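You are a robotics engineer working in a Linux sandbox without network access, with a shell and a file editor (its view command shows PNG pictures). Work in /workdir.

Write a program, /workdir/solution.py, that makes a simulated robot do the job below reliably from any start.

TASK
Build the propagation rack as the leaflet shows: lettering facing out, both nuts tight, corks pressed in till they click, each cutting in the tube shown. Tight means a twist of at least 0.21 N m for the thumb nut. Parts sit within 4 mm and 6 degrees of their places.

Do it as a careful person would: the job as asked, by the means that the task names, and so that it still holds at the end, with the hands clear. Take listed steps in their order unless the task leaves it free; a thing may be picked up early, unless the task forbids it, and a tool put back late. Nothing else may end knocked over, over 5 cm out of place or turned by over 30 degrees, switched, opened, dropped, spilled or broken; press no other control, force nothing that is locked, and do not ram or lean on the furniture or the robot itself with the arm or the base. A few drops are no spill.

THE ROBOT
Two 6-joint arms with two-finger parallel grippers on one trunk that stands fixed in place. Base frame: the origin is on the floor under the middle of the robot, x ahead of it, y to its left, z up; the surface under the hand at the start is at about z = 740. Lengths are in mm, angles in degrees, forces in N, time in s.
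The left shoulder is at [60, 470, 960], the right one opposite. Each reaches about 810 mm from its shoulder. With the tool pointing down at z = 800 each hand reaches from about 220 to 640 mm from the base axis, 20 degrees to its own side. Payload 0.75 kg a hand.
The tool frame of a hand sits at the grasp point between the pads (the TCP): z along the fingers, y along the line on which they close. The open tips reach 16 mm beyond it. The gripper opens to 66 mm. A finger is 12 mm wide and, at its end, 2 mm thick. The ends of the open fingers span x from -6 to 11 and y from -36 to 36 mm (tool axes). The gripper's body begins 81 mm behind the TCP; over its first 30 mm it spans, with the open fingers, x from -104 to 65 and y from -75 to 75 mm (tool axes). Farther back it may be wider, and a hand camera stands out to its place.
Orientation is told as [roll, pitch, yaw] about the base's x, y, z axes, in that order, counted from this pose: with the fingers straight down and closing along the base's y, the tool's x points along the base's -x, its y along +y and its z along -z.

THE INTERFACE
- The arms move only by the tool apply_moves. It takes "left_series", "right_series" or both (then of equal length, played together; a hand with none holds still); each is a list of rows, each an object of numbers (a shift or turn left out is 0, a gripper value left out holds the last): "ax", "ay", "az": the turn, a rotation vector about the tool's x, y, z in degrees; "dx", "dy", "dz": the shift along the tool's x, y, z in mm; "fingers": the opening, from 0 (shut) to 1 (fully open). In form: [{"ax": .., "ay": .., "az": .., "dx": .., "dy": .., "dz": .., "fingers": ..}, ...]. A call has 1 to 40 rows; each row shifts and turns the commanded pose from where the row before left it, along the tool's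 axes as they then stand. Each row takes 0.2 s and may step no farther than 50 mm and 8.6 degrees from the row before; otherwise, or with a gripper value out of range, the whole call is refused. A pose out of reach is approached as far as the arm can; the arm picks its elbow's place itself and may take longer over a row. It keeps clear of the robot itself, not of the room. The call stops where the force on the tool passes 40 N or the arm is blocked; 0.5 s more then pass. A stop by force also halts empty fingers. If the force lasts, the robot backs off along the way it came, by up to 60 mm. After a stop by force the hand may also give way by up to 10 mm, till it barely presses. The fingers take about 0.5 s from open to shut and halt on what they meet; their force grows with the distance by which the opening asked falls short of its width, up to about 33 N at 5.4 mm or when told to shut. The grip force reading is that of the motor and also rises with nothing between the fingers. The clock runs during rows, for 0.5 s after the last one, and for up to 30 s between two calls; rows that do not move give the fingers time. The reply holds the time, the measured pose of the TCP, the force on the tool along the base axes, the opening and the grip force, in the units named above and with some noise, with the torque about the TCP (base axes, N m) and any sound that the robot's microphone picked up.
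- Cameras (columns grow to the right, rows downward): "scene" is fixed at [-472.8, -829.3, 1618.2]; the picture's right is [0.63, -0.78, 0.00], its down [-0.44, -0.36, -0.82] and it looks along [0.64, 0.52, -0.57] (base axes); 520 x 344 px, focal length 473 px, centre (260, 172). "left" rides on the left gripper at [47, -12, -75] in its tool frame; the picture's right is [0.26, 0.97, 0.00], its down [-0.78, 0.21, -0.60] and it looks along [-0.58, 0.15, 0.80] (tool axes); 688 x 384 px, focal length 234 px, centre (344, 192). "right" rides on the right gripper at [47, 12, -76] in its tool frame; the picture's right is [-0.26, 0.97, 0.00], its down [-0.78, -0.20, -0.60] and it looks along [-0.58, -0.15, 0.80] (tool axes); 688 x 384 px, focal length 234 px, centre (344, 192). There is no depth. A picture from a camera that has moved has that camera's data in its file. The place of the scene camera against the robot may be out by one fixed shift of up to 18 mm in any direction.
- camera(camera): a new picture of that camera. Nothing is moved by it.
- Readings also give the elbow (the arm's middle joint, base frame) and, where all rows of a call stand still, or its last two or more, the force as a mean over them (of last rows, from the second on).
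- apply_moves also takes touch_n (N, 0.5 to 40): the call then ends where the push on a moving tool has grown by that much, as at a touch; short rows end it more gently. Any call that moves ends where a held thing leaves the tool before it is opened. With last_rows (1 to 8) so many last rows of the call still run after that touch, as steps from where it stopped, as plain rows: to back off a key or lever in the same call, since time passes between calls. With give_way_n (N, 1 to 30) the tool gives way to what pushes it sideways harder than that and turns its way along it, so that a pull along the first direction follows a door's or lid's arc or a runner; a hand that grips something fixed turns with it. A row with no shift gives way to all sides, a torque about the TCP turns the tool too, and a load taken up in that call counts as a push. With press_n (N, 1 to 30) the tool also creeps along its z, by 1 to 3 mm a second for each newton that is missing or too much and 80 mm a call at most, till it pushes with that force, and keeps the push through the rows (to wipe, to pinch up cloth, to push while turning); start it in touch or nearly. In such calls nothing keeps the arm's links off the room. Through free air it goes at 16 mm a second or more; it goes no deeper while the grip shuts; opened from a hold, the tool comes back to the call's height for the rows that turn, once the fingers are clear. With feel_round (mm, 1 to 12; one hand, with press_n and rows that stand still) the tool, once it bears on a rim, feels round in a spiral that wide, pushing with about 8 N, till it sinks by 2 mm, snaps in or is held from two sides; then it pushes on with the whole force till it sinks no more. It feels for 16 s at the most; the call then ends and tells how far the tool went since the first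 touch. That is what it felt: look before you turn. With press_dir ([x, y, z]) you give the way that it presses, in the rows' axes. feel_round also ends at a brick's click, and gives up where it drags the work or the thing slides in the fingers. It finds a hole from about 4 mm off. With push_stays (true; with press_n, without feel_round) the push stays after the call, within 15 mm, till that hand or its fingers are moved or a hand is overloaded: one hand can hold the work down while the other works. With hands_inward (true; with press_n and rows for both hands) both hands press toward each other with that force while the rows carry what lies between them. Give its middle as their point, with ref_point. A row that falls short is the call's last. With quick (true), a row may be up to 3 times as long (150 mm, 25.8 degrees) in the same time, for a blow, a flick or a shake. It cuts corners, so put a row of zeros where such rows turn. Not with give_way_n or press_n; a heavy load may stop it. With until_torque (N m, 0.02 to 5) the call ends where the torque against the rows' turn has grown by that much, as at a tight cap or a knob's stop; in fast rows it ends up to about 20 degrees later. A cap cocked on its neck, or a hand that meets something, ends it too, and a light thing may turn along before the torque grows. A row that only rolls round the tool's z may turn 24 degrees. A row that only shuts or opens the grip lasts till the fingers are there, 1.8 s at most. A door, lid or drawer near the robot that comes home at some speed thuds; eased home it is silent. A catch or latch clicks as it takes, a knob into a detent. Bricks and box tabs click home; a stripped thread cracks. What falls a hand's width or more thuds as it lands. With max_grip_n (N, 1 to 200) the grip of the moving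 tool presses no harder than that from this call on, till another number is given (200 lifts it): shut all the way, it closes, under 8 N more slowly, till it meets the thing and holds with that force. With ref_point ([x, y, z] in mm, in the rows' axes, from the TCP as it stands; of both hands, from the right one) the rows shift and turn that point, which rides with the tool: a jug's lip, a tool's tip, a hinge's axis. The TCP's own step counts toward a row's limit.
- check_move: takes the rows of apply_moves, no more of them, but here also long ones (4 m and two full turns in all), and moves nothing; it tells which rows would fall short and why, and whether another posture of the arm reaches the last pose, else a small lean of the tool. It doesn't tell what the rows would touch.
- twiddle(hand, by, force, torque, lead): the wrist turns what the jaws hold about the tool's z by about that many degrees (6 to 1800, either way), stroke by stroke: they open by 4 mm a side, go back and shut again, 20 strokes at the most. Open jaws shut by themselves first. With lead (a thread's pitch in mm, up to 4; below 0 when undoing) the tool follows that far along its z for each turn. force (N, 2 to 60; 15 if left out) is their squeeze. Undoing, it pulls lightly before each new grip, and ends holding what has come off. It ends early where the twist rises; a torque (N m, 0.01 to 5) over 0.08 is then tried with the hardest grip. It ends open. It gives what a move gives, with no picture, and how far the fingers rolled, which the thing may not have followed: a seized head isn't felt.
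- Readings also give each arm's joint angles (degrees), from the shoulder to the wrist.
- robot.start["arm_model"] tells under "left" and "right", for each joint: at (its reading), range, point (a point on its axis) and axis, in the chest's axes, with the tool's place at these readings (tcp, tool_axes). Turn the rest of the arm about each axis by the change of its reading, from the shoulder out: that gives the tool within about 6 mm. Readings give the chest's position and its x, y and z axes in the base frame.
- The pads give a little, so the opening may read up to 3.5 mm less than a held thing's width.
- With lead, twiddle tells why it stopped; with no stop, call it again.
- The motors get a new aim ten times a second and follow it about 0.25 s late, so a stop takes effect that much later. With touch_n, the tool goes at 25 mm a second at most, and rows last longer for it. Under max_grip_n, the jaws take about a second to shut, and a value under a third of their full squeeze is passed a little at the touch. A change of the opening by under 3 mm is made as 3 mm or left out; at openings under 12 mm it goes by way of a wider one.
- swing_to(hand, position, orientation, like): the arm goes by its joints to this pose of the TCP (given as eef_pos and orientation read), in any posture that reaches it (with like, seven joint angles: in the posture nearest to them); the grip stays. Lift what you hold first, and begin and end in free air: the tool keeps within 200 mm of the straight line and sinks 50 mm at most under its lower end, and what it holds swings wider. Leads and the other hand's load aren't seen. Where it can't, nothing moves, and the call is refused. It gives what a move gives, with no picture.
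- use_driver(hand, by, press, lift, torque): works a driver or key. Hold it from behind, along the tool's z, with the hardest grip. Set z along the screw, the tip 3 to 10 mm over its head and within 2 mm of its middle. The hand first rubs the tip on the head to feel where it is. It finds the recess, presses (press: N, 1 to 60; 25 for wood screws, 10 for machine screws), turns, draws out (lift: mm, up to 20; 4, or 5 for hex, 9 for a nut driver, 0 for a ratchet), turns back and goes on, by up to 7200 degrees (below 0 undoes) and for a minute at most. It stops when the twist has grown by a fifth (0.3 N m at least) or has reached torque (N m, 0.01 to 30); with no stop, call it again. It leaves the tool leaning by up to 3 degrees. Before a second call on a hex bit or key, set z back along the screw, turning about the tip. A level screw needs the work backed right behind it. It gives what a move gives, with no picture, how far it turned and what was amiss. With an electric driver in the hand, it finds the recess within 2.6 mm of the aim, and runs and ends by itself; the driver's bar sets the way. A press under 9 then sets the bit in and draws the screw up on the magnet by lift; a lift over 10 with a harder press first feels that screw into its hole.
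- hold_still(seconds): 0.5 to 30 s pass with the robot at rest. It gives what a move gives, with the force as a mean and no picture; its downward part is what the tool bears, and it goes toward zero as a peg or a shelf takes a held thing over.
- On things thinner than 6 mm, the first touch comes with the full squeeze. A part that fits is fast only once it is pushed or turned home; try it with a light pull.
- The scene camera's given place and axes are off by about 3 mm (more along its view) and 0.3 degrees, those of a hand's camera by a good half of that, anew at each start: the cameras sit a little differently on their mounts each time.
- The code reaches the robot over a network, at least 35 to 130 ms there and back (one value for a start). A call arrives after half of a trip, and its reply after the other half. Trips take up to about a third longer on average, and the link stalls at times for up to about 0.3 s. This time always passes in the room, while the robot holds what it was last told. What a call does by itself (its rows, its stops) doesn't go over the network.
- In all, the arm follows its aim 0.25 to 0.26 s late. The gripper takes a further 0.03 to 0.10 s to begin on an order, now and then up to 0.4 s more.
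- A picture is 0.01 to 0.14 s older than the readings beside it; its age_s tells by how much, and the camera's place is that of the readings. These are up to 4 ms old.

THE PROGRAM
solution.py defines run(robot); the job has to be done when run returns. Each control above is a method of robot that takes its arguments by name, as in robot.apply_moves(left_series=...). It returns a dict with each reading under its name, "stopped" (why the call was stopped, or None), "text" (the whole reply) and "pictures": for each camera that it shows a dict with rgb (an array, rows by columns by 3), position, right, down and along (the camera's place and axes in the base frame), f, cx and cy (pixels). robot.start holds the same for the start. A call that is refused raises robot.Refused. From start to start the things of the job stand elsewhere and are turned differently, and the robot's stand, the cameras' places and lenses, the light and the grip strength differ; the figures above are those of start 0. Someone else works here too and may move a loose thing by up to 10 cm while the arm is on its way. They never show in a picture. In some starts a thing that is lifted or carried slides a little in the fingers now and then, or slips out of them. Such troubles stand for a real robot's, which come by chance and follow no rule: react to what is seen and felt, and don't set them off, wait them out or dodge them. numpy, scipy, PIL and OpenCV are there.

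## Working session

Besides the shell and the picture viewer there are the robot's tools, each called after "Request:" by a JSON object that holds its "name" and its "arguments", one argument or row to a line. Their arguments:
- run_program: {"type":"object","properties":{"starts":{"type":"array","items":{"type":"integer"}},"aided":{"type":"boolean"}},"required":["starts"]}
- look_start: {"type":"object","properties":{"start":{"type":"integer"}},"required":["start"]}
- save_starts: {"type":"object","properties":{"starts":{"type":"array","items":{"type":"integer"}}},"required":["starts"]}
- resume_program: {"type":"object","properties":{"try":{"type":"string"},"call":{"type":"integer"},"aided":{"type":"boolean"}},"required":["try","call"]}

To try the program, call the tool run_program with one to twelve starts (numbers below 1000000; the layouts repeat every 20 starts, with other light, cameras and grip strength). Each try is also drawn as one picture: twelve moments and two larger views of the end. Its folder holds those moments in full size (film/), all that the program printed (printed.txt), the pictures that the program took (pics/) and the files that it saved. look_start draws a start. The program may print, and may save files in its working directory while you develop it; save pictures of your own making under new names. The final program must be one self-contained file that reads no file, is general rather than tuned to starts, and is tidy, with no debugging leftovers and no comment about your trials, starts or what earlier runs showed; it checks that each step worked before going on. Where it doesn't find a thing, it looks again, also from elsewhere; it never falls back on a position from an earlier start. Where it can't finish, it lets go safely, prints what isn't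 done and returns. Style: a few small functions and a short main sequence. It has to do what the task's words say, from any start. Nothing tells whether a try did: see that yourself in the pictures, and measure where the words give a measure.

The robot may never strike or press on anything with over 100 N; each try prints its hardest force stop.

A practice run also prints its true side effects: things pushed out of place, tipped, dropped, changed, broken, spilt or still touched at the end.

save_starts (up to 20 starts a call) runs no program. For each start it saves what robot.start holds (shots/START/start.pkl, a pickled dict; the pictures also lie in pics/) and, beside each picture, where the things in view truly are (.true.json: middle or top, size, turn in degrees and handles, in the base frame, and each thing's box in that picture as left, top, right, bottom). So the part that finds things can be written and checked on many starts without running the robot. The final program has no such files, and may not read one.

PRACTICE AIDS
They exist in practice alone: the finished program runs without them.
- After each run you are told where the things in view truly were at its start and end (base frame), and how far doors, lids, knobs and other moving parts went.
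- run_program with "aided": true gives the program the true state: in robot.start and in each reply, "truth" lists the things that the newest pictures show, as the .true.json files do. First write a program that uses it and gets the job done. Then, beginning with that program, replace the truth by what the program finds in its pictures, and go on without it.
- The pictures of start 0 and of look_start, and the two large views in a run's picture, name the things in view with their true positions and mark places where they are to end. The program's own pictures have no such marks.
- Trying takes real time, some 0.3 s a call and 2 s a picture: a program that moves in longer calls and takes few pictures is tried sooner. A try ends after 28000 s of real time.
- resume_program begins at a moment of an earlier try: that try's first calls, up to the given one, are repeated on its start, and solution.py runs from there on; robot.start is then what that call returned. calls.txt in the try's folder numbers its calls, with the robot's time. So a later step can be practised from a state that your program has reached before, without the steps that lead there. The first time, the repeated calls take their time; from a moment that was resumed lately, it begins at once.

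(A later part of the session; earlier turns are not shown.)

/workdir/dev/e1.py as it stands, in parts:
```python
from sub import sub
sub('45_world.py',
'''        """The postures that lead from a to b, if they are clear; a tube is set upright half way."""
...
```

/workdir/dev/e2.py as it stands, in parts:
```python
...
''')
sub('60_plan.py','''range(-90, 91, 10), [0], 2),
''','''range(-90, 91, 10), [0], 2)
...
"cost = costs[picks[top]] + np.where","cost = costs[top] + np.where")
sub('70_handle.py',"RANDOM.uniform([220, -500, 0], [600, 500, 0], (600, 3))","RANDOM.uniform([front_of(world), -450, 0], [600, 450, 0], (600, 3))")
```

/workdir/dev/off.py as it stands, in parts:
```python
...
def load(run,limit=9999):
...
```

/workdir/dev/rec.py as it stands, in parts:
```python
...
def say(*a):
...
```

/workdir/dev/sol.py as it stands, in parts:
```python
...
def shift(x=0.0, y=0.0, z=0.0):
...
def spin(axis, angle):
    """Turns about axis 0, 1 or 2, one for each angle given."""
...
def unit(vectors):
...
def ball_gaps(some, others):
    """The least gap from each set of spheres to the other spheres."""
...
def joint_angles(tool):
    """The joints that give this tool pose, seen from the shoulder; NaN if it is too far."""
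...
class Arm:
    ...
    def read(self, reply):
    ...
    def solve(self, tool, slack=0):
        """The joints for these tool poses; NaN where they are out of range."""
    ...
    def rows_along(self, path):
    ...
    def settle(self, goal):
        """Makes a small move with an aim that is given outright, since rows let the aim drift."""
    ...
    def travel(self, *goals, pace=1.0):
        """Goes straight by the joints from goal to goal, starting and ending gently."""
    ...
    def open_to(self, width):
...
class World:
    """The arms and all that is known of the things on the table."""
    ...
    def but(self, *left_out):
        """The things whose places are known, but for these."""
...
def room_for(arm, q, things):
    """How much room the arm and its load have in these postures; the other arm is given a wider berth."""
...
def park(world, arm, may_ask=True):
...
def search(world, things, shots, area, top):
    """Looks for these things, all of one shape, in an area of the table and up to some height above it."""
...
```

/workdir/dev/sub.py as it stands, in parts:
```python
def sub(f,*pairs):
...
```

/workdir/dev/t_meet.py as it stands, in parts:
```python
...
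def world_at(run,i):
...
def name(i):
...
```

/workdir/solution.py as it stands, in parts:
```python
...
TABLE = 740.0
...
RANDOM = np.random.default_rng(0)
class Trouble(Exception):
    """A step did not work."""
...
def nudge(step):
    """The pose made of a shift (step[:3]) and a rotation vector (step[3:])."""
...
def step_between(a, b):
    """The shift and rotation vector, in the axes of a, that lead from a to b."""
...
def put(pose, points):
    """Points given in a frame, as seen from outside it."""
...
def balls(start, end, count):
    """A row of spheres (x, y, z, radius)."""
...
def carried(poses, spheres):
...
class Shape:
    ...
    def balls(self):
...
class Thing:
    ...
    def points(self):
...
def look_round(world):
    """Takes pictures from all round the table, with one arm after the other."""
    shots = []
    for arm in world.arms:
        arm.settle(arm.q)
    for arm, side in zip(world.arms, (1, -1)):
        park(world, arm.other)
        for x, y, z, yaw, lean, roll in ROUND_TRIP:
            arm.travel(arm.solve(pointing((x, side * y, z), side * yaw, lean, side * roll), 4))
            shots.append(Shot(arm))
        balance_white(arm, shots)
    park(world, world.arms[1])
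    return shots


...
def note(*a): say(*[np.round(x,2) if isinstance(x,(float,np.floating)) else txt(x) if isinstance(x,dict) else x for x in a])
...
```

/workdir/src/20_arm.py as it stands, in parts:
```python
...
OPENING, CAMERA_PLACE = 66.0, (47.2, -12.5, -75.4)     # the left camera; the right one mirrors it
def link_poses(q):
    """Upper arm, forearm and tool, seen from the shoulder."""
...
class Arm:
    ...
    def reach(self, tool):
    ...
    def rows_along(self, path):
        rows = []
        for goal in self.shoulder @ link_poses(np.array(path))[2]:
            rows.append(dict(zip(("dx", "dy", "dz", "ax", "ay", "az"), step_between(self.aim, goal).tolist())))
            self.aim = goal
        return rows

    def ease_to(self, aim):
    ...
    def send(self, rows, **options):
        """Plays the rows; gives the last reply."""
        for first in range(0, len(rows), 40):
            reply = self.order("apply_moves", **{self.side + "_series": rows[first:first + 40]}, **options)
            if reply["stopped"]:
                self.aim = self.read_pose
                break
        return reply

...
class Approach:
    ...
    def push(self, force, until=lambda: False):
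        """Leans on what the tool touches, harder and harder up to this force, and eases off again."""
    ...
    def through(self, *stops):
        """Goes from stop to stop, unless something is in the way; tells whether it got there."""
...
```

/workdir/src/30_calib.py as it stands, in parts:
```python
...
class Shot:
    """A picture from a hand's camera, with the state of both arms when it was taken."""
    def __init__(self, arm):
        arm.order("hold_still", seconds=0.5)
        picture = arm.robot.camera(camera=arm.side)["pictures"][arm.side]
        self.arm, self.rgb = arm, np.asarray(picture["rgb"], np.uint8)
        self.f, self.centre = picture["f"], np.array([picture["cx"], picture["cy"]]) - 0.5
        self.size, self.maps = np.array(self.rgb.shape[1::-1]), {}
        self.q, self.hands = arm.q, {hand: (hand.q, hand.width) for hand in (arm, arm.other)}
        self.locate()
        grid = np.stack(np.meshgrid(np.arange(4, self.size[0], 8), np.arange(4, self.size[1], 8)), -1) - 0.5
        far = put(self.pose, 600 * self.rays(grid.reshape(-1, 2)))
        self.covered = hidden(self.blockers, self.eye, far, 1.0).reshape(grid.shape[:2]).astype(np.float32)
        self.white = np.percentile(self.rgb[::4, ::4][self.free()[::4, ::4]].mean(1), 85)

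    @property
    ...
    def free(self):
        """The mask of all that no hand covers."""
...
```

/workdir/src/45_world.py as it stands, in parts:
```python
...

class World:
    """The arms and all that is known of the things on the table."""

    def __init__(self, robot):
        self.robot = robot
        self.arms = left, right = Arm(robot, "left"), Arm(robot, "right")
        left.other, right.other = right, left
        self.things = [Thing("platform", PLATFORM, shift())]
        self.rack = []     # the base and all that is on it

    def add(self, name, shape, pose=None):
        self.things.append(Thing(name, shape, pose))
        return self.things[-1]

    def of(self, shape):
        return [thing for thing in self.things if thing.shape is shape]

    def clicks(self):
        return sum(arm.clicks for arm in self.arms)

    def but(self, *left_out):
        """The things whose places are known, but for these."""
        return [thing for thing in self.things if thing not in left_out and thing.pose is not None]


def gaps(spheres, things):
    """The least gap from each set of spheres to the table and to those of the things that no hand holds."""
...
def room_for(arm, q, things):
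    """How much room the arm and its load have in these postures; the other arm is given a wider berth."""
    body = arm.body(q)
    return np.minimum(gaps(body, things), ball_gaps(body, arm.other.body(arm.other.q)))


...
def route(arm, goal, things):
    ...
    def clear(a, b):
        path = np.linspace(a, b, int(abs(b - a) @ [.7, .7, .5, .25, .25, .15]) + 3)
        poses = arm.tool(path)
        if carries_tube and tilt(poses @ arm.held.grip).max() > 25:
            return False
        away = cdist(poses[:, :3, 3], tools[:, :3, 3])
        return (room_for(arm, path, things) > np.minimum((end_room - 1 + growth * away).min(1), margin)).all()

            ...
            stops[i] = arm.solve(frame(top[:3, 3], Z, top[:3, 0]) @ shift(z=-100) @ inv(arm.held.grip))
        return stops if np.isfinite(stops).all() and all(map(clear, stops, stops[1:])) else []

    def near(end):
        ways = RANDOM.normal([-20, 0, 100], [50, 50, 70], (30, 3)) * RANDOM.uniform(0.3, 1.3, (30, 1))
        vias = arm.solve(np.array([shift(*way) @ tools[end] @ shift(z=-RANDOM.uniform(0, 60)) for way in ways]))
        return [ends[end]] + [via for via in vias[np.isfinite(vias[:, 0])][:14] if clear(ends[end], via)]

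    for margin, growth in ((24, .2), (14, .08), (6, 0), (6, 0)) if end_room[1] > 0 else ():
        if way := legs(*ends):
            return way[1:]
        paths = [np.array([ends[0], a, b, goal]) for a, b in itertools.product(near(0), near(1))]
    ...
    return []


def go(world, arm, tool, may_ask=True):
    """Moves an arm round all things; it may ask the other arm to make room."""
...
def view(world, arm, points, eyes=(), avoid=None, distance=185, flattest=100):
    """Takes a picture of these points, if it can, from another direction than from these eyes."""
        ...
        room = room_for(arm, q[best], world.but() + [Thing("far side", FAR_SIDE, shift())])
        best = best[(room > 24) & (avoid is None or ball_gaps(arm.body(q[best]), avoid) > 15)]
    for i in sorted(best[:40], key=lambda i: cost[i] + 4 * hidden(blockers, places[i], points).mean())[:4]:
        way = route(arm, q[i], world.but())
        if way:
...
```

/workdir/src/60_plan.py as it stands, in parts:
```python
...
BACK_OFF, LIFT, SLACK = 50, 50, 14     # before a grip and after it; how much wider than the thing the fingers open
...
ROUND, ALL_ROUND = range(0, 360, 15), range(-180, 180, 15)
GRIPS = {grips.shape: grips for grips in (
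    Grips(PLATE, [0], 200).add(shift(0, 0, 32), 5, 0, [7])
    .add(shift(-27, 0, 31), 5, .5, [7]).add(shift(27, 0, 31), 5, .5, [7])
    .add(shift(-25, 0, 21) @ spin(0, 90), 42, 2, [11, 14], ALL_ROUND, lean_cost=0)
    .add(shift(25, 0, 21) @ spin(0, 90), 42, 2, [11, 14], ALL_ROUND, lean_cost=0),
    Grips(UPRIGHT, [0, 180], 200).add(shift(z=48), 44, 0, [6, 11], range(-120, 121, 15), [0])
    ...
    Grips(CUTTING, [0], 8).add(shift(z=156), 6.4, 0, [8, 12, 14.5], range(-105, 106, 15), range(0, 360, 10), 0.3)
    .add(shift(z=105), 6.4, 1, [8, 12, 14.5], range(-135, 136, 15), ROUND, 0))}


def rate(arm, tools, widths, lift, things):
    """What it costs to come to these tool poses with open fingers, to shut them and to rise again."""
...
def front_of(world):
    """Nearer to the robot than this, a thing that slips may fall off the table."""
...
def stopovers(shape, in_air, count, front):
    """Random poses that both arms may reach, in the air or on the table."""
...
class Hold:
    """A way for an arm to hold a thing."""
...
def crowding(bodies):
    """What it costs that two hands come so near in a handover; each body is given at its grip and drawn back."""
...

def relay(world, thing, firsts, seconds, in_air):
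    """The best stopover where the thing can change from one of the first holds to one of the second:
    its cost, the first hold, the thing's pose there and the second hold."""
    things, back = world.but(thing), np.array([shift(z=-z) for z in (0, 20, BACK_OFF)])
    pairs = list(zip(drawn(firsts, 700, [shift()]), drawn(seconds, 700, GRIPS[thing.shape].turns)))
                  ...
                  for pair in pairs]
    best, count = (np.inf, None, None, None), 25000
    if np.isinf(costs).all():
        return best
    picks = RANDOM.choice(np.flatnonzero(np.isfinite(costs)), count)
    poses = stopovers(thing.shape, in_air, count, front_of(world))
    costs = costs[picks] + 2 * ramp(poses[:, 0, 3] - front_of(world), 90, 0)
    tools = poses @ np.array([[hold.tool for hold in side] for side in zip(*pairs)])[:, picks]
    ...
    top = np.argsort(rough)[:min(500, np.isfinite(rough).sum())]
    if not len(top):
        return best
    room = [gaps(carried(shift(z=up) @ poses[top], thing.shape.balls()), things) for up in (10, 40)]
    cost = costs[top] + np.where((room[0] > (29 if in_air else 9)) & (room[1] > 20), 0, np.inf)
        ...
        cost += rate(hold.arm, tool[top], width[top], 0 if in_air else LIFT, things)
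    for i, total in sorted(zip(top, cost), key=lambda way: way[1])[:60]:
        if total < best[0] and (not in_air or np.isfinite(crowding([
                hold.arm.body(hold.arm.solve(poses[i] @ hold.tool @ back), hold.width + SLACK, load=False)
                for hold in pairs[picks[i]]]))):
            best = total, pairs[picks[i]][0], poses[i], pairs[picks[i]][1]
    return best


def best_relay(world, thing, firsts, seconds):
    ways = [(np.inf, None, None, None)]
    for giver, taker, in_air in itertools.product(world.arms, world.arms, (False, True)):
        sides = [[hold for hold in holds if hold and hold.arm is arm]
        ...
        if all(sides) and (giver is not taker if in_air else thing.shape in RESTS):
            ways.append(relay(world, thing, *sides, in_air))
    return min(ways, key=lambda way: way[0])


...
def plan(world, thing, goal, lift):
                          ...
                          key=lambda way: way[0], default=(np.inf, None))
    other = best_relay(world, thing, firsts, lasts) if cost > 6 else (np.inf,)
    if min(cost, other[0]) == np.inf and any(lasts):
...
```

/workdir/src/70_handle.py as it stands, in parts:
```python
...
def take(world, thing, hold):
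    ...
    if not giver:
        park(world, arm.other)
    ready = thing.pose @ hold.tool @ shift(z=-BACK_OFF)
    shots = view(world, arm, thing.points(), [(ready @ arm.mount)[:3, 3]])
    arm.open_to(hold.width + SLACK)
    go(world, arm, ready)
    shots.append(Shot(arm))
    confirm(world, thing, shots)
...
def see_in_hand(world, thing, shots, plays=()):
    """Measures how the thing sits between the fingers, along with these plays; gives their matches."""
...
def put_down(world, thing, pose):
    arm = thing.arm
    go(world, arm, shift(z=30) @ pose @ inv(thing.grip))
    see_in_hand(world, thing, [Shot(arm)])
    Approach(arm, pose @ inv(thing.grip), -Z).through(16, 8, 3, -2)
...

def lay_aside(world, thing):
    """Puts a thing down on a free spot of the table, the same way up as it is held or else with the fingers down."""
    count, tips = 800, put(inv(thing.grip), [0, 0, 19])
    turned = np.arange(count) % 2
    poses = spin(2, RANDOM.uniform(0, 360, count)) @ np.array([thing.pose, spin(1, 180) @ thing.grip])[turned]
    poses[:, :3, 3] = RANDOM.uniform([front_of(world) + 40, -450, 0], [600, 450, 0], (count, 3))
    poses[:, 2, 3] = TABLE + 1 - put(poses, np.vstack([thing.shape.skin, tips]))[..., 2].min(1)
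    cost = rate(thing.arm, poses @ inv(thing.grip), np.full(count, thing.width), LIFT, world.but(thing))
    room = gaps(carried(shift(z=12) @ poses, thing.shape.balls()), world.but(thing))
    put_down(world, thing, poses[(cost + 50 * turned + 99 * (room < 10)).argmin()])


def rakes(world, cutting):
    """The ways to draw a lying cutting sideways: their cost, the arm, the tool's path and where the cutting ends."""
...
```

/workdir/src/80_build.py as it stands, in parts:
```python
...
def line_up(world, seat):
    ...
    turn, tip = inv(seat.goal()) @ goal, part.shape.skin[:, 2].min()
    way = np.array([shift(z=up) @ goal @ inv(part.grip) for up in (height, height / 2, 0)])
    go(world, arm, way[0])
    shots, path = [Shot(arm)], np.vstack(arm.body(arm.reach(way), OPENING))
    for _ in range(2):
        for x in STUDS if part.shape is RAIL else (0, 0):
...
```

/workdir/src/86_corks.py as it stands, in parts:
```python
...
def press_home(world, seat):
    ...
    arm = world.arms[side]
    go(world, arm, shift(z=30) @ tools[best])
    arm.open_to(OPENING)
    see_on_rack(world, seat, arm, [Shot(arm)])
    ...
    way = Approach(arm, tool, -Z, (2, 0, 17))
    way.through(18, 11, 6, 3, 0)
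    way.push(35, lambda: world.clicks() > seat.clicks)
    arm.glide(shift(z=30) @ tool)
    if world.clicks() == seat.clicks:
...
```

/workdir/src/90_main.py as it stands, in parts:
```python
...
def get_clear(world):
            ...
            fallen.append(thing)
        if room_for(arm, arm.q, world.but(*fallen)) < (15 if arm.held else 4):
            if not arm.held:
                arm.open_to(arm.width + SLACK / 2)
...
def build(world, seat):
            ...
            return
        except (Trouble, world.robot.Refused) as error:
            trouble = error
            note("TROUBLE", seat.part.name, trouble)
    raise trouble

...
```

```bash
cd /workdir; cat > dev/x_meet.py <<'E'
def run(robot):
    import re
    W=World(robot); out=[]; rng=np.random.default_rng(int(abs(robot.start['left_eef_pos'][0])*10))
    for a in W.arms: a.settle(a.q)
    def rand_tools(n,lo,hi):
        T=spin(2,rng.uniform(0,360,n))@spin(1,180-rng.uniform(0,95,n))@spin(2,rng.uniform(0,360,n)); T[:,:3,3]=rng.uniform(lo,hi,(n,3)); return T
    for k in range(10):
        a=W.arms[k%2]; b=a.other
        park(W,b); park(W,a)
        for _ in range(200):
            T=rand_tools(1,[330,-120,1000],[480,120,1060])[0]; q=a.solve(T)
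            if np.isfinite(q).all() and a.body(q)[:,2].min()>985 and room_for(a,q,W.but())>25: break
        a.travel(q); a.open_to(66 if k%4<2 else 30); b.open_to(66 if k%3 else 30); a.settle(q); b.settle(b.q)
        body=a.body(a.q); n=0
        T=rand_tools(6000,[250,-300,900],[560,300,1200]); Q=b.solve(T); ok=np.isfinite(Q[:,0]); T,Q=T[ok],Q[ok]
        g=ball_gaps(b.body(Q),body); pick=np.flatnonzero((g>-25)&(g<-5))
        for i in pick:
            d=unit(rng.normal(0,1,3)+[0,np.sign(b.shoulder[1,3]),0]); q0=b.solve(shift(*d*95)@T[i])
            if not np.isfinite(q0).all(): continue
            path=np.vstack([np.linspace(b.q,q0,9)[1:],np.linspace(q0,Q[i],33)[1:]]); gs=ball_gaps(b.body(path),body)
            if gs[:8].min()<45: continue
            aim=b.aim; rows=b.rows_along(path); b.aim=aim
            try: r=robot.check_move(**{b.side+'_series':rows})
            except robot.Refused: continue
            if not out: say(r['text'], {k:v for k,v in r.items() if k!='text'})
            out.append(dict(side=b.side,path=path,gs=gs,text=r['text'],qa=a.q,aima=joint_angles(inv(a.shoulder)@a.aim),wa=a.width,wb=b.width)); n+=1
            if n>=45: break
    pickle.dump(out,open('meet.pkl','wb'))
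E
python3 dev/build.py dev/x_meet.py
```

```text
2205 lines
```

Request:
{"name": "run_program", "arguments": {
  "starts": [1,2]
}}

```text
start 1: the program ran to its end; ended at 60 s after 153 calls; force stops 0; side effects: none; picture: runs/042_start1/film.png
truly, at the start (base frame, mm): rack base middle [444.0, -90.0, 753.0], turned -90.0 degrees; rack rail middle [320.0, -103.0, 746.0], turned -91.0 degrees; name plate middle [335.0, 255.0, 770.0], turned -90.0 degrees; rack upright middle [495.0, 305.0, 798.0], turned -90.0 degrees; rack upright middle [495.0, 205.0, 798.0], turned -90.0 degrees; rooting tube middle [370.0, -316.0, 804.0], turned -90.0 degrees; green cutting middle [351.0, -282.0, 786.0], turned 156.0 degrees; rooting tube middle [370.0, -372.0, 804.0], turned -90.0 degrees; pink cutting middle [490.0, -316.0, 845.0], turned -90.0 degrees; rooting tube middle [370.0, -428.0, 804.0], turned -90.0 degrees; white cutting middle [490.0, -484.0, 845.0], turned -90.0 degrees; rooting tube middle [370.0, -484.0, 804.0], turned -90.0 degrees; purple cutting middle [490.0, -372.0, 845.0], turned -90.0 degrees; thumb nut middle [438.0, 300.0, 757.0], turned -90.0 degrees; thumb nut middle [438.0, 210.0, 757.0], turned -90.0 degrees; bored cork middle [385.0, 336.0, 760.0], turned -90.0 degrees
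truly, at the end (base frame, mm): rack base middle [444.0, -90.0, 753.0], turned -90.0 degrees; rack rail middle [320.0, -103.0, 746.0], turned -91.0 degrees; name plate middle [335.0, 255.0, 770.0], turned -90.0 degrees; rack upright middle [495.0, 305.0, 798.0], turned -90.0 degrees; rack upright middle [495.0, 205.0, 798.0], turned -90.0 degrees; rooting tube middle [370.0, -316.0, 804.0], turned -90.0 degrees; green cutting middle [351.0, -282.0, 786.0], turned 156.0 degrees; rooting tube middle [370.0, -372.0, 804.0], turned -90.0 degrees; pink cutting middle [490.0, -316.0, 845.0], turned -90.0 degrees; rooting tube middle [370.0, -428.0, 804.0], turned -90.0 degrees; white cutting middle [490.0, -484.0, 845.0], turned -90.0 degrees; rooting tube middle [370.0, -484.0, 804.0], turned -90.0 degrees; purple cutting middle [490.0, -372.0, 845.0], turned -90.0 degrees; thumb nut middle [438.0, 300.0, 757.0], turned -90.0 degrees; thumb nut middle [438.0, 210.0, 757.0], turned -90.0 degrees; bored cork middle [385.0, 336.0, 760.0], turned -90.0 degrees
  r = _umath_linalg.det(a, signature=signature)
rm/_rotation.pyx", line 1159, in scipy.spatial.transform._rotation.Rotation.from_matrix
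    u, s, vh = gufunc(a, signature=signature)
               ~~~~~~^^^^^^^^^^^^^^^^^^^^^^^^
    raise LinAlgError("SVD did not converge")
numpy.linalg.LinAlgError: SVD did not converge

start 2: the program ran to its end; ended at 7 s after 4 calls; force stops 0; side effects: none; picture: runs/042_start2/film.png
truly, at the start (base frame, mm): rack base middle [522.0, 26.0, 753.0], turned -111.0 degrees; rack rail middle [355.0, 28.0, 746.0], turned -85.0 degrees; name plate middle [385.0, 355.0, 770.0], turned -90.0 degrees; rack upright middle [545.0, 405.0, 798.0], turned -90.0 degrees; rack upright middle [545.0, 305.0, 798.0], turned -90.0 degrees; rooting tube middle [420.0, -216.0, 804.0], turned -90.0 degrees; green cutting middle [540.0, -328.0, 845.0], turned -90.0 degrees; rooting tube middle [420.0, -272.0, 804.0], turned -90.0 degrees; pink cutting middle [540.0, -216.0, 845.0], turned -90.0 degrees; rooting tube middle [420.0, -328.0, 804.0], turned -90.0 degrees; white cutting middle [540.0, -384.0, 845.0], turned -90.0 degrees; rooting tube middle [420.0, -384.0, 804.0], turned -90.0 degrees; purple cutting middle [269.0, -284.0, 742.0], turned 27.0 degrees; thumb nut middle [488.0, 400.0, 757.0], turned -90.0 degrees; thumb nut middle [488.0, 310.0, 757.0], turned -90.0 degrees; bored cork middle [435.0, 436.0, 760.0], turned -90.0 degrees
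truly, at the end (base frame, mm): rack base middle [522.0, 26.0, 753.0], turned -111.0 degrees; rack rail middle [355.0, 28.0, 746.0], turned -85.0 degrees; name plate middle [385.0, 355.0, 770.0], turned -90.0 degrees; rack upright middle [545.0, 405.0, 798.0], turned -90.0 degrees; rack upright middle [545.0, 305.0, 798.0], turned -90.0 degrees; rooting tube middle [420.0, -216.0, 804.0], turned -90.0 degrees; green cutting middle [540.0, -328.0, 845.0], turned -90.0 degrees; rooting tube middle [420.0, -272.0, 804.0], turned -90.0 degrees; pink cutting middle [540.0, -216.0, 845.0], turned -90.0 degrees; rooting tube middle [420.0, -328.0, 804.0], turned -90.0 degrees; white cutting middle [540.0, -384.0, 845.0], turned -90.0 degrees; rooting tube middle [420.0, -384.0, 804.0], turned -90.0 degrees; purple cutting middle [269.0, -284.0, 742.0], turned 27.0 degrees; thumb nut middle [488.0, 400.0, 757.0], turned -90.0 degrees; thumb nut middle [488.0, 310.0, 757.0], turned -90.0 degrees; bored cork middle [435.0, 436.0, 760.0], turned -90.0 degrees
  r = _umath_linalg.det(a, signature=signature)
rm/_rotation.pyx", line 1159, in scipy.spatial.transform._rotation.Rotation.from_matrix
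    u, s, vh = gufunc(a, signature=signature)
               ~~~~~~^^^^^^^^^^^^^^^^^^^^^^^^
    raise LinAlgError("SVD did not converge")
numpy.linalg.LinAlgError: SVD did not converge
```

```bash
cd /workdir; python3 - <<'E'
s=open('dev/x_meet.py').read()
a=s.index("        for _ in range(200):"); b=s.index("        a.travel(q)")
s=s[:a]+"""        Q=a.solve(rand_tools(20000,[330,-120,975],[480,120,1060])); Q=Q[np.isfinite(Q[:,0])]; Q=Q[(a.body(Q)[:,20:,2].min(1)>970)&(room_for(a,Q,W.but())>25)]; q=Q[0]
"""+s[b:]
open('dev/x_meet.py','w').write(s)
E
python3 dev/build.py dev/x_meet.py; head -c 900 runs/042_start1/out.txt
```

```text
2203 lines
every row is in reach {'stopped': None, 'every row is in reach': '', 'pictures': {}}
Traceback (most recent call last):
  File "solution.py", line 2131, in outer
    try: run(REC)
         ~~~^^^^^
  File "solution.py", line 2188, in run
    a.travel(q); a.open_to(66 if k%4<2 else 30); b.open_to(66 if k%3 else 30); a.settle(q); b.settle(b.q)
    ~~~~~~~~^^^
  File "solution.py", line 459, in travel
    turns = Rotation.from_matrix(steps[:, :3, :3]).magnitude()
            ~~~~~~~~~~~~~~~~~~~~^^^^^^^^^^^^^^^^^^
  File "scipy/spatial/transform/_rotation.pyx", line 1159, in scipy.spatial.transform._rotation.Rotation.from_matrix
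```

Request:
{"name": "run_program", "arguments": {
  "starts": [1,2]
}}

```text
start 1: the program ran to its end; ended at 180 s after 348 calls; force stops 0; side effects: none; picture: runs/043_start1/film.png
truly, at the start (base frame, mm): rack base middle [444.0, -90.0, 753.0], turned -90.0 degrees; rack rail middle [320.0, -103.0, 746.0], turned -91.0 degrees; name plate middle [335.0, 255.0, 770.0], turned -90.0 degrees; rack upright middle [495.0, 305.0, 798.0], turned -90.0 degrees; rack upright middle [495.0, 205.0, 798.0], turned -90.0 degrees; rooting tube middle [370.0, -316.0, 804.0], turned -90.0 degrees; green cutting middle [351.0, -282.0, 786.0], turned 156.0 degrees; rooting tube middle [370.0, -372.0, 804.0], turned -90.0 degrees; pink cutting middle [490.0, -316.0, 845.0], turned -90.0 degrees; rooting tube middle [370.0, -428.0, 804.0], turned -90.0 degrees; white cutting middle [490.0, -484.0, 845.0], turned -90.0 degrees; rooting tube middle [370.0, -484.0, 804.0], turned -90.0 degrees; purple cutting middle [490.0, -372.0, 845.0], turned -90.0 degrees; thumb nut middle [438.0, 300.0, 757.0], turned -90.0 degrees; thumb nut middle [438.0, 210.0, 757.0], turned -90.0 degrees; bored cork middle [385.0, 336.0, 760.0], turned -90.0 degrees
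truly, at the end (base frame, mm): rack base middle [444.0, -90.0, 753.0], turned -90.0 degrees; rack rail middle [320.0, -103.0, 746.0], turned -91.0 degrees; name plate middle [335.0, 255.0, 770.0], turned -90.0 degrees; rack upright middle [495.0, 305.0, 798.0], turned -90.0 degrees; rack upright middle [495.0, 205.0, 798.0], turned -90.0 degrees; rooting tube middle [370.0, -316.0, 804.0], turned -90.0 degrees; green cutting middle [351.0, -282.0, 786.0], turned 156.0 degrees; rooting tube middle [370.0, -372.0, 804.0], turned -90.0 degrees; pink cutting middle [490.0, -316.0, 845.0], turned -90.0 degrees; rooting tube middle [370.0, -428.0, 804.0], turned -90.0 degrees; white cutting middle [490.0, -484.0, 845.0], turned -90.0 degrees; purple cutting middle [490.0, -372.0, 845.0], turned -90.0 degrees; thumb nut middle [438.0, 300.0, 757.0], turned -90.0 degrees; thumb nut middle [438.0, 210.0, 757.0], turned -90.0 degrees; bored cork middle [385.0, 336.0, 760.0], turned -90.0 degrees; bored cork middle [385.0, 282.0, 760.0], turned -90.0 degrees

start 2: the program ran to its end; ended at 181 s after 393 calls; force stops 0; side effects: none; picture: runs/043_start2/film.png
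truly, at the start (base frame, mm): rack base middle [522.0, 26.0, 753.0], turned -111.0 degrees; rack rail middle [355.0, 28.0, 746.0], turned -85.0 degrees; name plate middle [385.0, 355.0, 770.0], turned -90.0 degrees; rack upright middle [545.0, 405.0, 798.0], turned -90.0 degrees; rack upright middle [545.0, 305.0, 798.0], turned -90.0 degrees; rooting tube middle [420.0, -216.0, 804.0], turned -90.0 degrees; green cutting middle [540.0, -328.0, 845.0], turned -90.0 degrees; rooting tube middle [420.0, -272.0, 804.0], turned -90.0 degrees; pink cutting middle [540.0, -216.0, 845.0], turned -90.0 degrees; rooting tube middle [420.0, -328.0, 804.0], turned -90.0 degrees; white cutting middle [540.0, -384.0, 845.0], turned -90.0 degrees; rooting tube middle [420.0, -384.0, 804.0], turned -90.0 degrees; purple cutting middle [269.0, -284.0, 742.0], turned 27.0 degrees; thumb nut middle [488.0, 400.0, 757.0], turned -90.0 degrees; thumb nut middle [488.0, 310.0, 757.0], turned -90.0 degrees; bored cork middle [435.0, 436.0, 760.0], turned -90.0 degrees
truly, at the end (base frame, mm): rack base middle [522.0, 26.0, 753.0], turned -111.0 degrees; rack rail middle [355.0, 28.0, 746.0], turned -85.0 degrees; name plate middle [385.0, 355.0, 770.0], turned -90.0 degrees; rack upright middle [545.0, 405.0, 798.0], turned -90.0 degrees; rack upright middle [545.0, 305.0, 798.0], turned -90.0 degrees; rooting tube middle [420.0, -216.0, 804.0], turned -90.0 degrees; green cutting middle [540.0, -328.0, 845.0], turned -90.0 degrees; pink cutting middle [540.0, -216.0, 845.0], turned -90.0 degrees; white cutting middle [540.0, -384.0, 845.0], turned -90.0 degrees; rooting tube middle [420.0, -384.0, 804.0], turned -90.0 degrees; purple cutting middle [269.0, -284.0, 742.0],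 turned 27.0 degrees; thumb nut middle [488.0, 400.0, 757.0], turned -90.0 degrees; thumb nut middle [488.0, 310.0, 757.0], turned -90.0 degrees; bored cork middle [435.0, 436.0, 760.0], turned -90.0 degrees; bored cork middle [435.0, 382.0, 760.0], turned -90.0 degrees; bored cork middle [435.0, 328.0, 760.0], turned -90.0 degrees
```

```bash
cd /workdir; cat > dev/t_meet2.py <<'E'
from t_meet import *
import re,collections
W=world_at('043_start1',1); A={a.side:a for a in W.arms}; D=[]
for s in (1,2): D+=pickle.load(open('/workdir/runs/043_start%d/meet.pkl'%s,'rb'))
rows=[]; c=collections.Counter()
for d in D:
    m=re.search(r'row (\d+): ([^;]*);',d['text']); b=A[d['side']]; a=b.other
    if not m: c['free']+=1; rows.append((ball_gaps(b.body(d['path'],d['wb']),a.body(d['qa'],d['wa'])).min(),'free','','',d)); continue
    c[m[2]]+=1
    if 'other arm' not in m[2]: continue
    k=int(m[1])-1; x,y=b.body(d['path'][k],d['wb']),a.body(d['qa'],d['wa'])
    g=cdist(x[:,:3],y[:,:3])-x[:,3:]-y[:,3]; i,j=np.unravel_index(g.argmin(),g.shape); rows.append((g.min(),k,name(i),name(j),d))
if __name__=='__main__':
    print(c); hit=[r for r in rows if r[1]!='free']
    print('gap at first short row',np.percentile([r[0] for r in hit],[0,10,25,50,75,90,97,100]))
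    print('free: least gap',np.percentile([r[0] for r in rows if r[1]=='free'],[0,10,50,90,100]))
    for r in sorted(hit,key=lambda r:-r[0])[:22]: print(round(r[0],1),*r[1:4])
E
cd dev; python3 t_meet2.py
```

```text
Counter({'free': 514, 'the arm would meet the other arm': 98})
gap at first short row [-21.8 -15.3 -10.9  -5.6  -0.4   5.    7.5  12.8]
free: least gap [-26.2 -19.1 -11.6  -6.3  -5.1]
12.8 28 fore5 finger
9.0 32 hand[ 10.  62. -95.  16.] hand[   0.    0. -205.   38.]
7.7 32 hand[-10.  62. -95.  16.] finger
7.4 32 finger fore4
7.4 28 finger hand[ 51.  12. -79.  15.]
6.3 30 hand[ -96.   11. -110.   15.] hand[   0.     0.  -167.5   35.5]
5.6 30 hand[   0.    0. -130.   33.] finger
5.3 30 finger hand[   0.     0.  -167.5   35.5]
5.3 35 fore3 hand[ -96.  -11. -110.   15.]
5.2 31 finger hand[ 51. -12. -79.  15.]
4.9 32 finger hand[   0.    0. -130.   33.]
4.3 32 hand[   0.     0.  -167.5   35.5] finger
3.7 28 hand[ 10.   20.7 -95.   16. ] finger
3.7 36 finger hand[   0.    0. -205.   38.]
3.1 35 finger hand[   0.    0. -205.   38.]
3.0 32 hand[ 10. -62. -95.  16.] hand[ 51. -12. -79.  15.]
2.9 32 fore4 hand[ -96.  -11. -110.   15.]
2.6 32 finger hand[   0.    0. -130.   33.]
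2.4 27 hand[   0.     0.  -167.5   35.5] hand[-10. -62. -95.  16.]
1.4 29 finger hand[ -48.    0. -130.   18.]
0.3 34 finger fore5
-0.1 30 hand[   0.     0.  -167.5   35.5] hand[   0.    0. -205.   38.]
```

```bash
cd /workdir/dev; cat > /tmp/e3.py <<'E'
from sub import sub
sub('20_arm.py',
"""        rows = []
        for goal in self.shoulder @ link_poses(np.array(path))[2]:
            rows.append(dict(zip(("dx", "dy", "dz", "ax", "ay", "az"), step_between(self.aim, goal).tolist())))
            self.aim = goal
        return rows
""", """        \"\"\"The rows that lead the aim through these postures; a step that is too long for one row is split.\"\"\"
        rows = []
        for goal in self.shoulder @ link_poses(np.array(path))[2]:
            whole = step_between(self.aim, goal)
            for parts in range(int(max(norm(whole[:3]) / 49, norm(whole[3:]) / 8.5)) + 1, 0, -1):
                step = step_between(self.aim, goal) / parts
                rows.append(dict(zip(("dx", "dy", "dz", "ax", "ay", "az"), step.tolist())))
                self.aim = self.aim @ nudge(step)
        return rows
""",
"""        \"\"\"Plays the rows; gives the last reply.\"\"\"
""", """        \"\"\"Plays the rows; gives the last reply.  A row that falls short counts as a stop.\"\"\"
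""",
"""            if reply["stopped"]:
                self.aim = self.read_pose
                break
""", """            reply["stopped"] = reply["stopped"] or next((reply[key] for key in reply if "out of reach" in key), None)
            if reply["stopped"]:
                self.aim = self.read_pose
                break
""")
sub('30_calib.py',
"""        self.white = np.percentile(self.rgb[::4, ::4][self.free()[::4, ::4]].mean(1), 85)
""", """        free = self.free()[::4, ::4]
        self.white = np.percentile(self.rgb[::4, ::4][free | ~free.any()].mean(1), 85)
""")
sub('45_world.py',
"""class World:
""", """BERTH = 22     # the arms keep this much farther from each other than from things


class World:
""",
"""    \"\"\"How much room the arm and its load have in these postures; the other arm is given a wider berth.\"\"\"
    body = arm.body(q)
    return np.minimum(gaps(body, things), ball_gaps(body, arm.other.body(arm.other.q)))
""", """    \"\"\"How much room the arm and its load have in these postures: to the things, and to the other arm's berth.\"\"\"
    body = arm.body(q)
    return np.stack([gaps(body, things), ball_gaps(body, arm.other.body(arm.other.q)) - BERTH], -1)
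""",
"""        away = cdist(poses[:, :3, 3], tools[:, :3, 3])
""", """        away = cdist(poses[:, :3, 3], tools[:, :3, 3])[..., None]
""",
"""    for margin, growth in ((24, .2), (14, .08), (6, 0), (6, 0)) if end_room[1] > 0 else ():
""", """    if (end_room[1] <= [0, 3 - BERTH if arm.other.held else 0]).any():     # hands come close only to pass a thing on
        return []
    for margin, growth in ((24, .2), (14, .08), (6, 0), (6, 0)):
""",
"""        best = best[(room > 24) & (avoid is None or ball_gaps(arm.body(q[best]), avoid) > 15)]
""", """        best = best[(room > [24, 15]).all(1) & (avoid is None or ball_gaps(arm.body(q[best]), avoid) > BERTH + 6)]
""")
sub('60_plan.py',
"""    .add(shift(z=105), 6.4, 1, [8, 12, 14.5], range(-135, 136, 15), ROUND, 0))}
""", """    .add(shift(z=105), 6.4, 1, [8, 12, 14.5], range(-135, 136, 15), ROUND, 0)
    .add(shift(z=55), 6.4, 1.5, [8, 14.5], range(-135, 136, 15), ROUND, 0))}
""",
"""def relay(world, thing, firsts, seconds, in_air):
    \"\"\"The best stopover where the thing can change from one of the first holds to one of the second:
    its cost, the first hold, the thing's pose there and the second hold.\"\"\"
""", """def relays(world, thing, firsts, seconds, in_air):
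    \"\"\"Stopovers where the thing can change from one of the first holds to one of the second, the best first:
    the cost, the first hold, the thing's pose there and the second hold.\"\"\"
""",
"""    best, count = (np.inf, None, None, None), 25000
    if np.isinf(costs).all():
        return best
    picks = RANDOM.choice(np.flatnonzero(np.isfinite(costs)), count)
    poses = stopovers(thing.shape, in_air, count, front_of(world))
""", """    if np.isinf(costs).all():
        return
    picks = RANDOM.choice(np.flatnonzero(np.isfinite(costs)), 25000)
    poses = stopovers(thing.shape, in_air, len(picks), front_of(world))
""",
"""    if not len(top):
        return best
""", """    if not len(top):
        return
""",
"""    for i, total in sorted(zip(top, cost), key=lambda way: way[1])[:60]:
        if total < best[0] and (not in_air or np.isfinite(crowding([
                hold.arm.body(hold.arm.solve(poses[i] @ hold.tool @ back), hold.width + SLACK, load=False)
                for hold in pairs[picks[i]]]))):
            best = total, pairs[picks[i]][0], poses[i], pairs[picks[i]][1]
    return best


def best_relay(world, thing, firsts, seconds):
    ways = [(np.inf, None, None, None)]
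""", """    for total, i in sorted(zip(cost, top))[:min(150, np.isfinite(cost).sum())]:
        pair = pairs[picks[i]]
        bodies = [hold.arm.body(hold.arm.solve(poses[i] @ hold.tool @ back), hold.width + SLACK, False) for hold in pair]
        if not in_air or np.isfinite(crowding(bodies)):
            yield total, pair[0], poses[i], pair[1]


def best_relays(world, thing, firsts, seconds, count=1):
    ways = []
""",
"""            ways.append(relay(world, thing, *sides, in_air))
    return min(ways, key=lambda way: way[0])
""", """            ways += itertools.islice(relays(world, thing, *sides, in_air), count)
    return sorted(ways, key=lambda way: way[0])


def middle_holds(world, thing, lasts):
    \"\"\"Holds from which the thing can be changed to one of the last ones.\"\"\"
    grips = GRIPS[thing.shape]
    holds = [Hold(arm, tool, width, 0) for arm in world.arms for tool, width in zip(grips.poses, grips.widths)]
    return [Hold(hold.arm, hold.tool, hold.width, cost) for cost, hold, _, _ in best_relays(world, thing, holds, lasts, 150)]
""")
s=open('../src/60_plan.py').read(); a=s.index("    other = best_relay(world, thing, firsts, lasts)")
s=s[:a]+'''    ways = best_relays(world, thing, firsts, lasts) if cost > 6 else []
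    if cost == np.inf and not ways:
        ways = best_relays(world, thing, firsts, middle_holds(world, thing, lasts))
        note("  two relays")
    note("  plan", thing.name, cost, ways[0][0] if ways else np.inf)
    if ways and ways[0][0] + 1 < cost:
        return ways[0][1:]
    if cost == np.inf:
        raise Trouble("no grip brings the %s to its place" % thing.name)
    return first, None, None
'''
open('../src/60_plan.py','w').write(s)
sub('70_handle.py',
"""    ready = thing.pose @ hold.tool @ shift(z=-BACK_OFF)
    shots = view(world, arm, thing.points(), [(ready @ arm.mount)[:3, 3]])
    arm.open_to(hold.width + SLACK)
    go(world, arm, ready)
""", """    ready = hold.tool @ shift(z=-BACK_OFF)
    shots = view(world, arm, thing.points(), [(thing.pose @ ready @ arm.mount)[:3, 3]])
    if giver:
        see_in_hand(world, thing, [Shot(giver), *shots])
    arm.open_to(hold.width + SLACK)
    go(world, arm, thing.pose @ ready)
""",
"""    arm = thing.arm
    go(world, arm, shift(z=30) @ pose""", """    arm = thing.arm
    park(world, arm.other)
    go(world, arm, shift(z=30) @ pose""")
s=open('../src/70_handle.py').read(); a=s.index("def lay_aside"); b=s.index("def rakes")
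s=s[:a]+'''def lay_aside(world, thing):
    """Puts a thing down on a free spot of the table, as flat as it can; a tube stays upright."""
    count, tips = 3000, put(inv(thing.grip), [0, 0, 19])
    poses = stopovers(thing.shape, True, count, front_of(world) + 40)
    poses[:, 1, 3] += RANDOM.uniform(-330, 330, count)
    poses[:, 2, 3] += TABLE + 1 - put(poses, np.vstack([thing.shape.skin, tips]))[..., 2].min(1)
    cost = rate(thing.arm, poses @ inv(thing.grip), np.full(count, thing.width), LIFT, world.but(thing))
    room = gaps(carried(shift(z=12) @ poses, thing.shape.balls()), world.but(thing))
    put_down(world, thing, poses[(cost + put(poses, thing.shape.skin)[..., 2].mean(1) + 99 * (room < 10)).argmin()])


'''+s[b:]
open('../src/70_handle.py','w').write(s)
sub('80_build.py',
"""    way = np.array([shift(z=up) @ goal @ inv(part.grip) for up in (height, height / 2, 0)])
    go(world, arm, way[0])
    shots, path = [Shot(arm)], np.vstack(arm.body(arm.reach(way), OPENING))
""", """    tool = goal @ inv(part.grip)
    way = np.array([shift(z=height) @ tool, shift(z=height / 2) @ tool, tool, tool @ shift(z=-BACK_OFF)])
    path = np.vstack(arm.body(arm.reach(way), OPENING))
    go(world, arm, way[0])
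    shots = [Shot(arm)]
""")
sub('86_corks.py',
"""    go(world, arm, shift(z=30) @ tools[best])
""", """    park(world, arm.other)
    go(world, arm, shift(z=30) @ tools[best])
""",
"""    way.through(18, 11, 6, 3, 0)
    way.push(35, lambda: world.clicks() > seat.clicks)
""", """    if way.through(18, 11, 6, 3, 0):
        way.push(35, lambda: world.clicks() > seat.clicks)
""")
sub('90_main.py',
"""        if room_for(arm, arm.q, world.but(*fallen)) < (15 if arm.held else 4):
""", """        arm.settle(arm.q)
        if (room_for(arm, arm.q, world.but(*fallen)) < [15 if arm.held else 4, 4 - BERTH]).any():
""",
"""        except (Trouble, world.robot.Refused) as error:
""", """        except (Trouble, world.robot.Refused, LookupError, ValueError) as error:
""",
"""            note("TROUBLE", seat.part.name, trouble)
""", """            note("TROUBLE", seat.part.name, trouble, "" if isinstance(error, Trouble) else traceback.format_exc())
""")
E
PYTHONPATH=.:$PYTHONPATH python3 /tmp/e3.py; cd ..; python3 dev/build.py; awk 'length>120' solution.py; grep -n "room_for\|best_relay\b\|relay(" src/*.py; export OMP_NUM_THREADS=1 OPENBLAS_NUM_THREADS=1; cd dev; (python3 t_plan.py 0 1 2 3 4 5 6 7 8 9 > /tmp/p1.txt 2>&1 &  python3 t_plan.py 10 11 12 13 14 15 16 17 18 19 > /tmp/p2.txt 2>&1; wait); cat /tmp/p1.txt /tmp/p2.txt
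```

```text
2094 lines
        bodies = [hold.arm.body(hold.arm.solve(poses[i] @ hold.tool @ back), hold.width + SLACK, False) for hold in pair]
    return [Hold(hold.arm, hold.tool, hold.width, cost) for cost, hold, _, _ in best_relays(world, thing, holds, lasts, 150)]
src/45_world.py:43:def room_for(arm, q, things):
src/45_world.py:58:    tools, end_room = arm.tool(ends), room_for(arm, ends, things)
src/45_world.py:66:        return (room_for(arm, path, things) > np.minimum((end_room - 1 + growth * away).min(1), margin)).all()
src/45_world.py:129:        room = room_for(arm, q[best], world.but() + [Thing("far side", FAR_SIDE, shift())])
src/90_main.py:57:        if (room_for(arm, arm.q, world.but(*fallen)) < [15 if arm.held else 4, 4 - BERTH]).any():
0 21 arc:r120/12
1 21 arc:r112/0 green:r^l6
2 18 arc:l112/20 green:r7
3 23 uprig:l^r8 nut:l_r5 arc:r116/12
4 26 uprig2:l^r8 nut:l_r5 arc:r152/12 pink :r^l6 purpl:r^l7
5 21 arc:r156/12 cork:r7
6 19 arc:r108/12 white:r^l7
7 20
8 22 pink :r^l5 white:r^l6 purpl:r^l6
9 24 uprig2:l^r9 arc:r124/0 green:r^l7
10 21
11 22 plate:l^r6 arc:l128/12 nut:l_r5 purpl:r^l6 green2:r^l9
12 22 white:r^l7
13 23 uprig:l^r6 arc:r116/12 white:r^l7
14 22 nut:l_r5 arc:r124/12 cork:l6 (skip) (skip) (skip) GREEN CUTTING!
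15 23 uprig2:l^r8 arc:l144/12 nut:l_r5 arc:r188/0
16 19 arc:l88/28
17 20 uprig:l_l10 nut:l_r5 arc:r136/12 green:r^l5
18 20
19 23 uprig:l^r6 arc:r172/12 arc:r116/0 cork:l^r7
```

```bash
cd /workdir; ls; ls src keep runs | head -120; awk 'length > 120 {print FILENAME": "FNR": "length}' src/*.py; python3 dev/t_unused.py; wc -l src/*.py
```

```text
cases
dev
keep
pics
runs
shots
solution.py
src
start0
up.py
v
keep:
src_040
src_041
src_041pre

runs:
002_start0
003_start0
004_start0
004_start13
005_start3
006_start3
007_start0
008_start0
008_start1
008_start2
008_start3
008_start4
008_start5
008_start6
008_start7
008_start8
008_start9
009_start10
009_start11
009_start12
009_start13
009_start14
009_start15
009_start16
009_start17
009_start18
009_start19
010_start0
011_start0
011_start7
012_start0
012_start7
013_start0
013_start27
013_start45
014_start0
014_start7
015_start0
015_start7
016_start0
016_start7
017_start0
017_start7
018_start0
018_start7
019_start7
020_start20
020_start7
021_start7
022_start7
023_start7
024_start7
025_start7
026_start7
027_start7
028_start7
029_start7
030_start7
031_start7
032_start7
033_start21
033_start23
034_start101
034_start102
034_start104
034_start105
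034_start108
034_start109
034_start111
034_start114
034_start116
034_start119
035_start109
035_start116
036_start201
036_start202
036_start204
036_start205
036_start208
036_start211
036_start213
036_start214
036_start215
036_start216
036_start217
036_start219
037_start14
038_start34
038_start54
039_start219
039_start220
039_start221
039_start223
039_start226
039_start230
040_start300
040_start303
040_start305
040_start306
040_start307
040_start309
040_start310
040_start312
040_start314
040_start318
040_start319
040_start334
041_start400
041_start401
041_start402
041_start403
041_start404
041_start408
041_start411
src/40_fit.py: 140: 162
src/50_find.py: 165: 144
src/60_plan.py: 155: 121
src/60_plan.py: 174: 125
src/80_build.py: 123: 126
src/90_main.py: 19: 139
unused run
long edge_clues 40
long route 35
long guess 35
long search 33
['snap", "click"))', 'keep = meet & (abs(misses(values))', 'keep], rays[keep]', 'keep this much farther from each o']
   100 src/00_head.py
    91 src/10_solids.py
   118 src/15_shapes.py
   228 src/20_arm.py
   151 src/30_calib.py
   163 src/40_fit.py
   138 src/45_world.py
   208 src/50_find.py
    53 src/55_survey.py
   126 src/56_all.py
   204 src/60_plan.py
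   166 src/70_handle.py
   123 src/80_build.py
    88 src/85_nuts.py
    27 src/86_corks.py
   125 src/90_main.py
  2109 total
```

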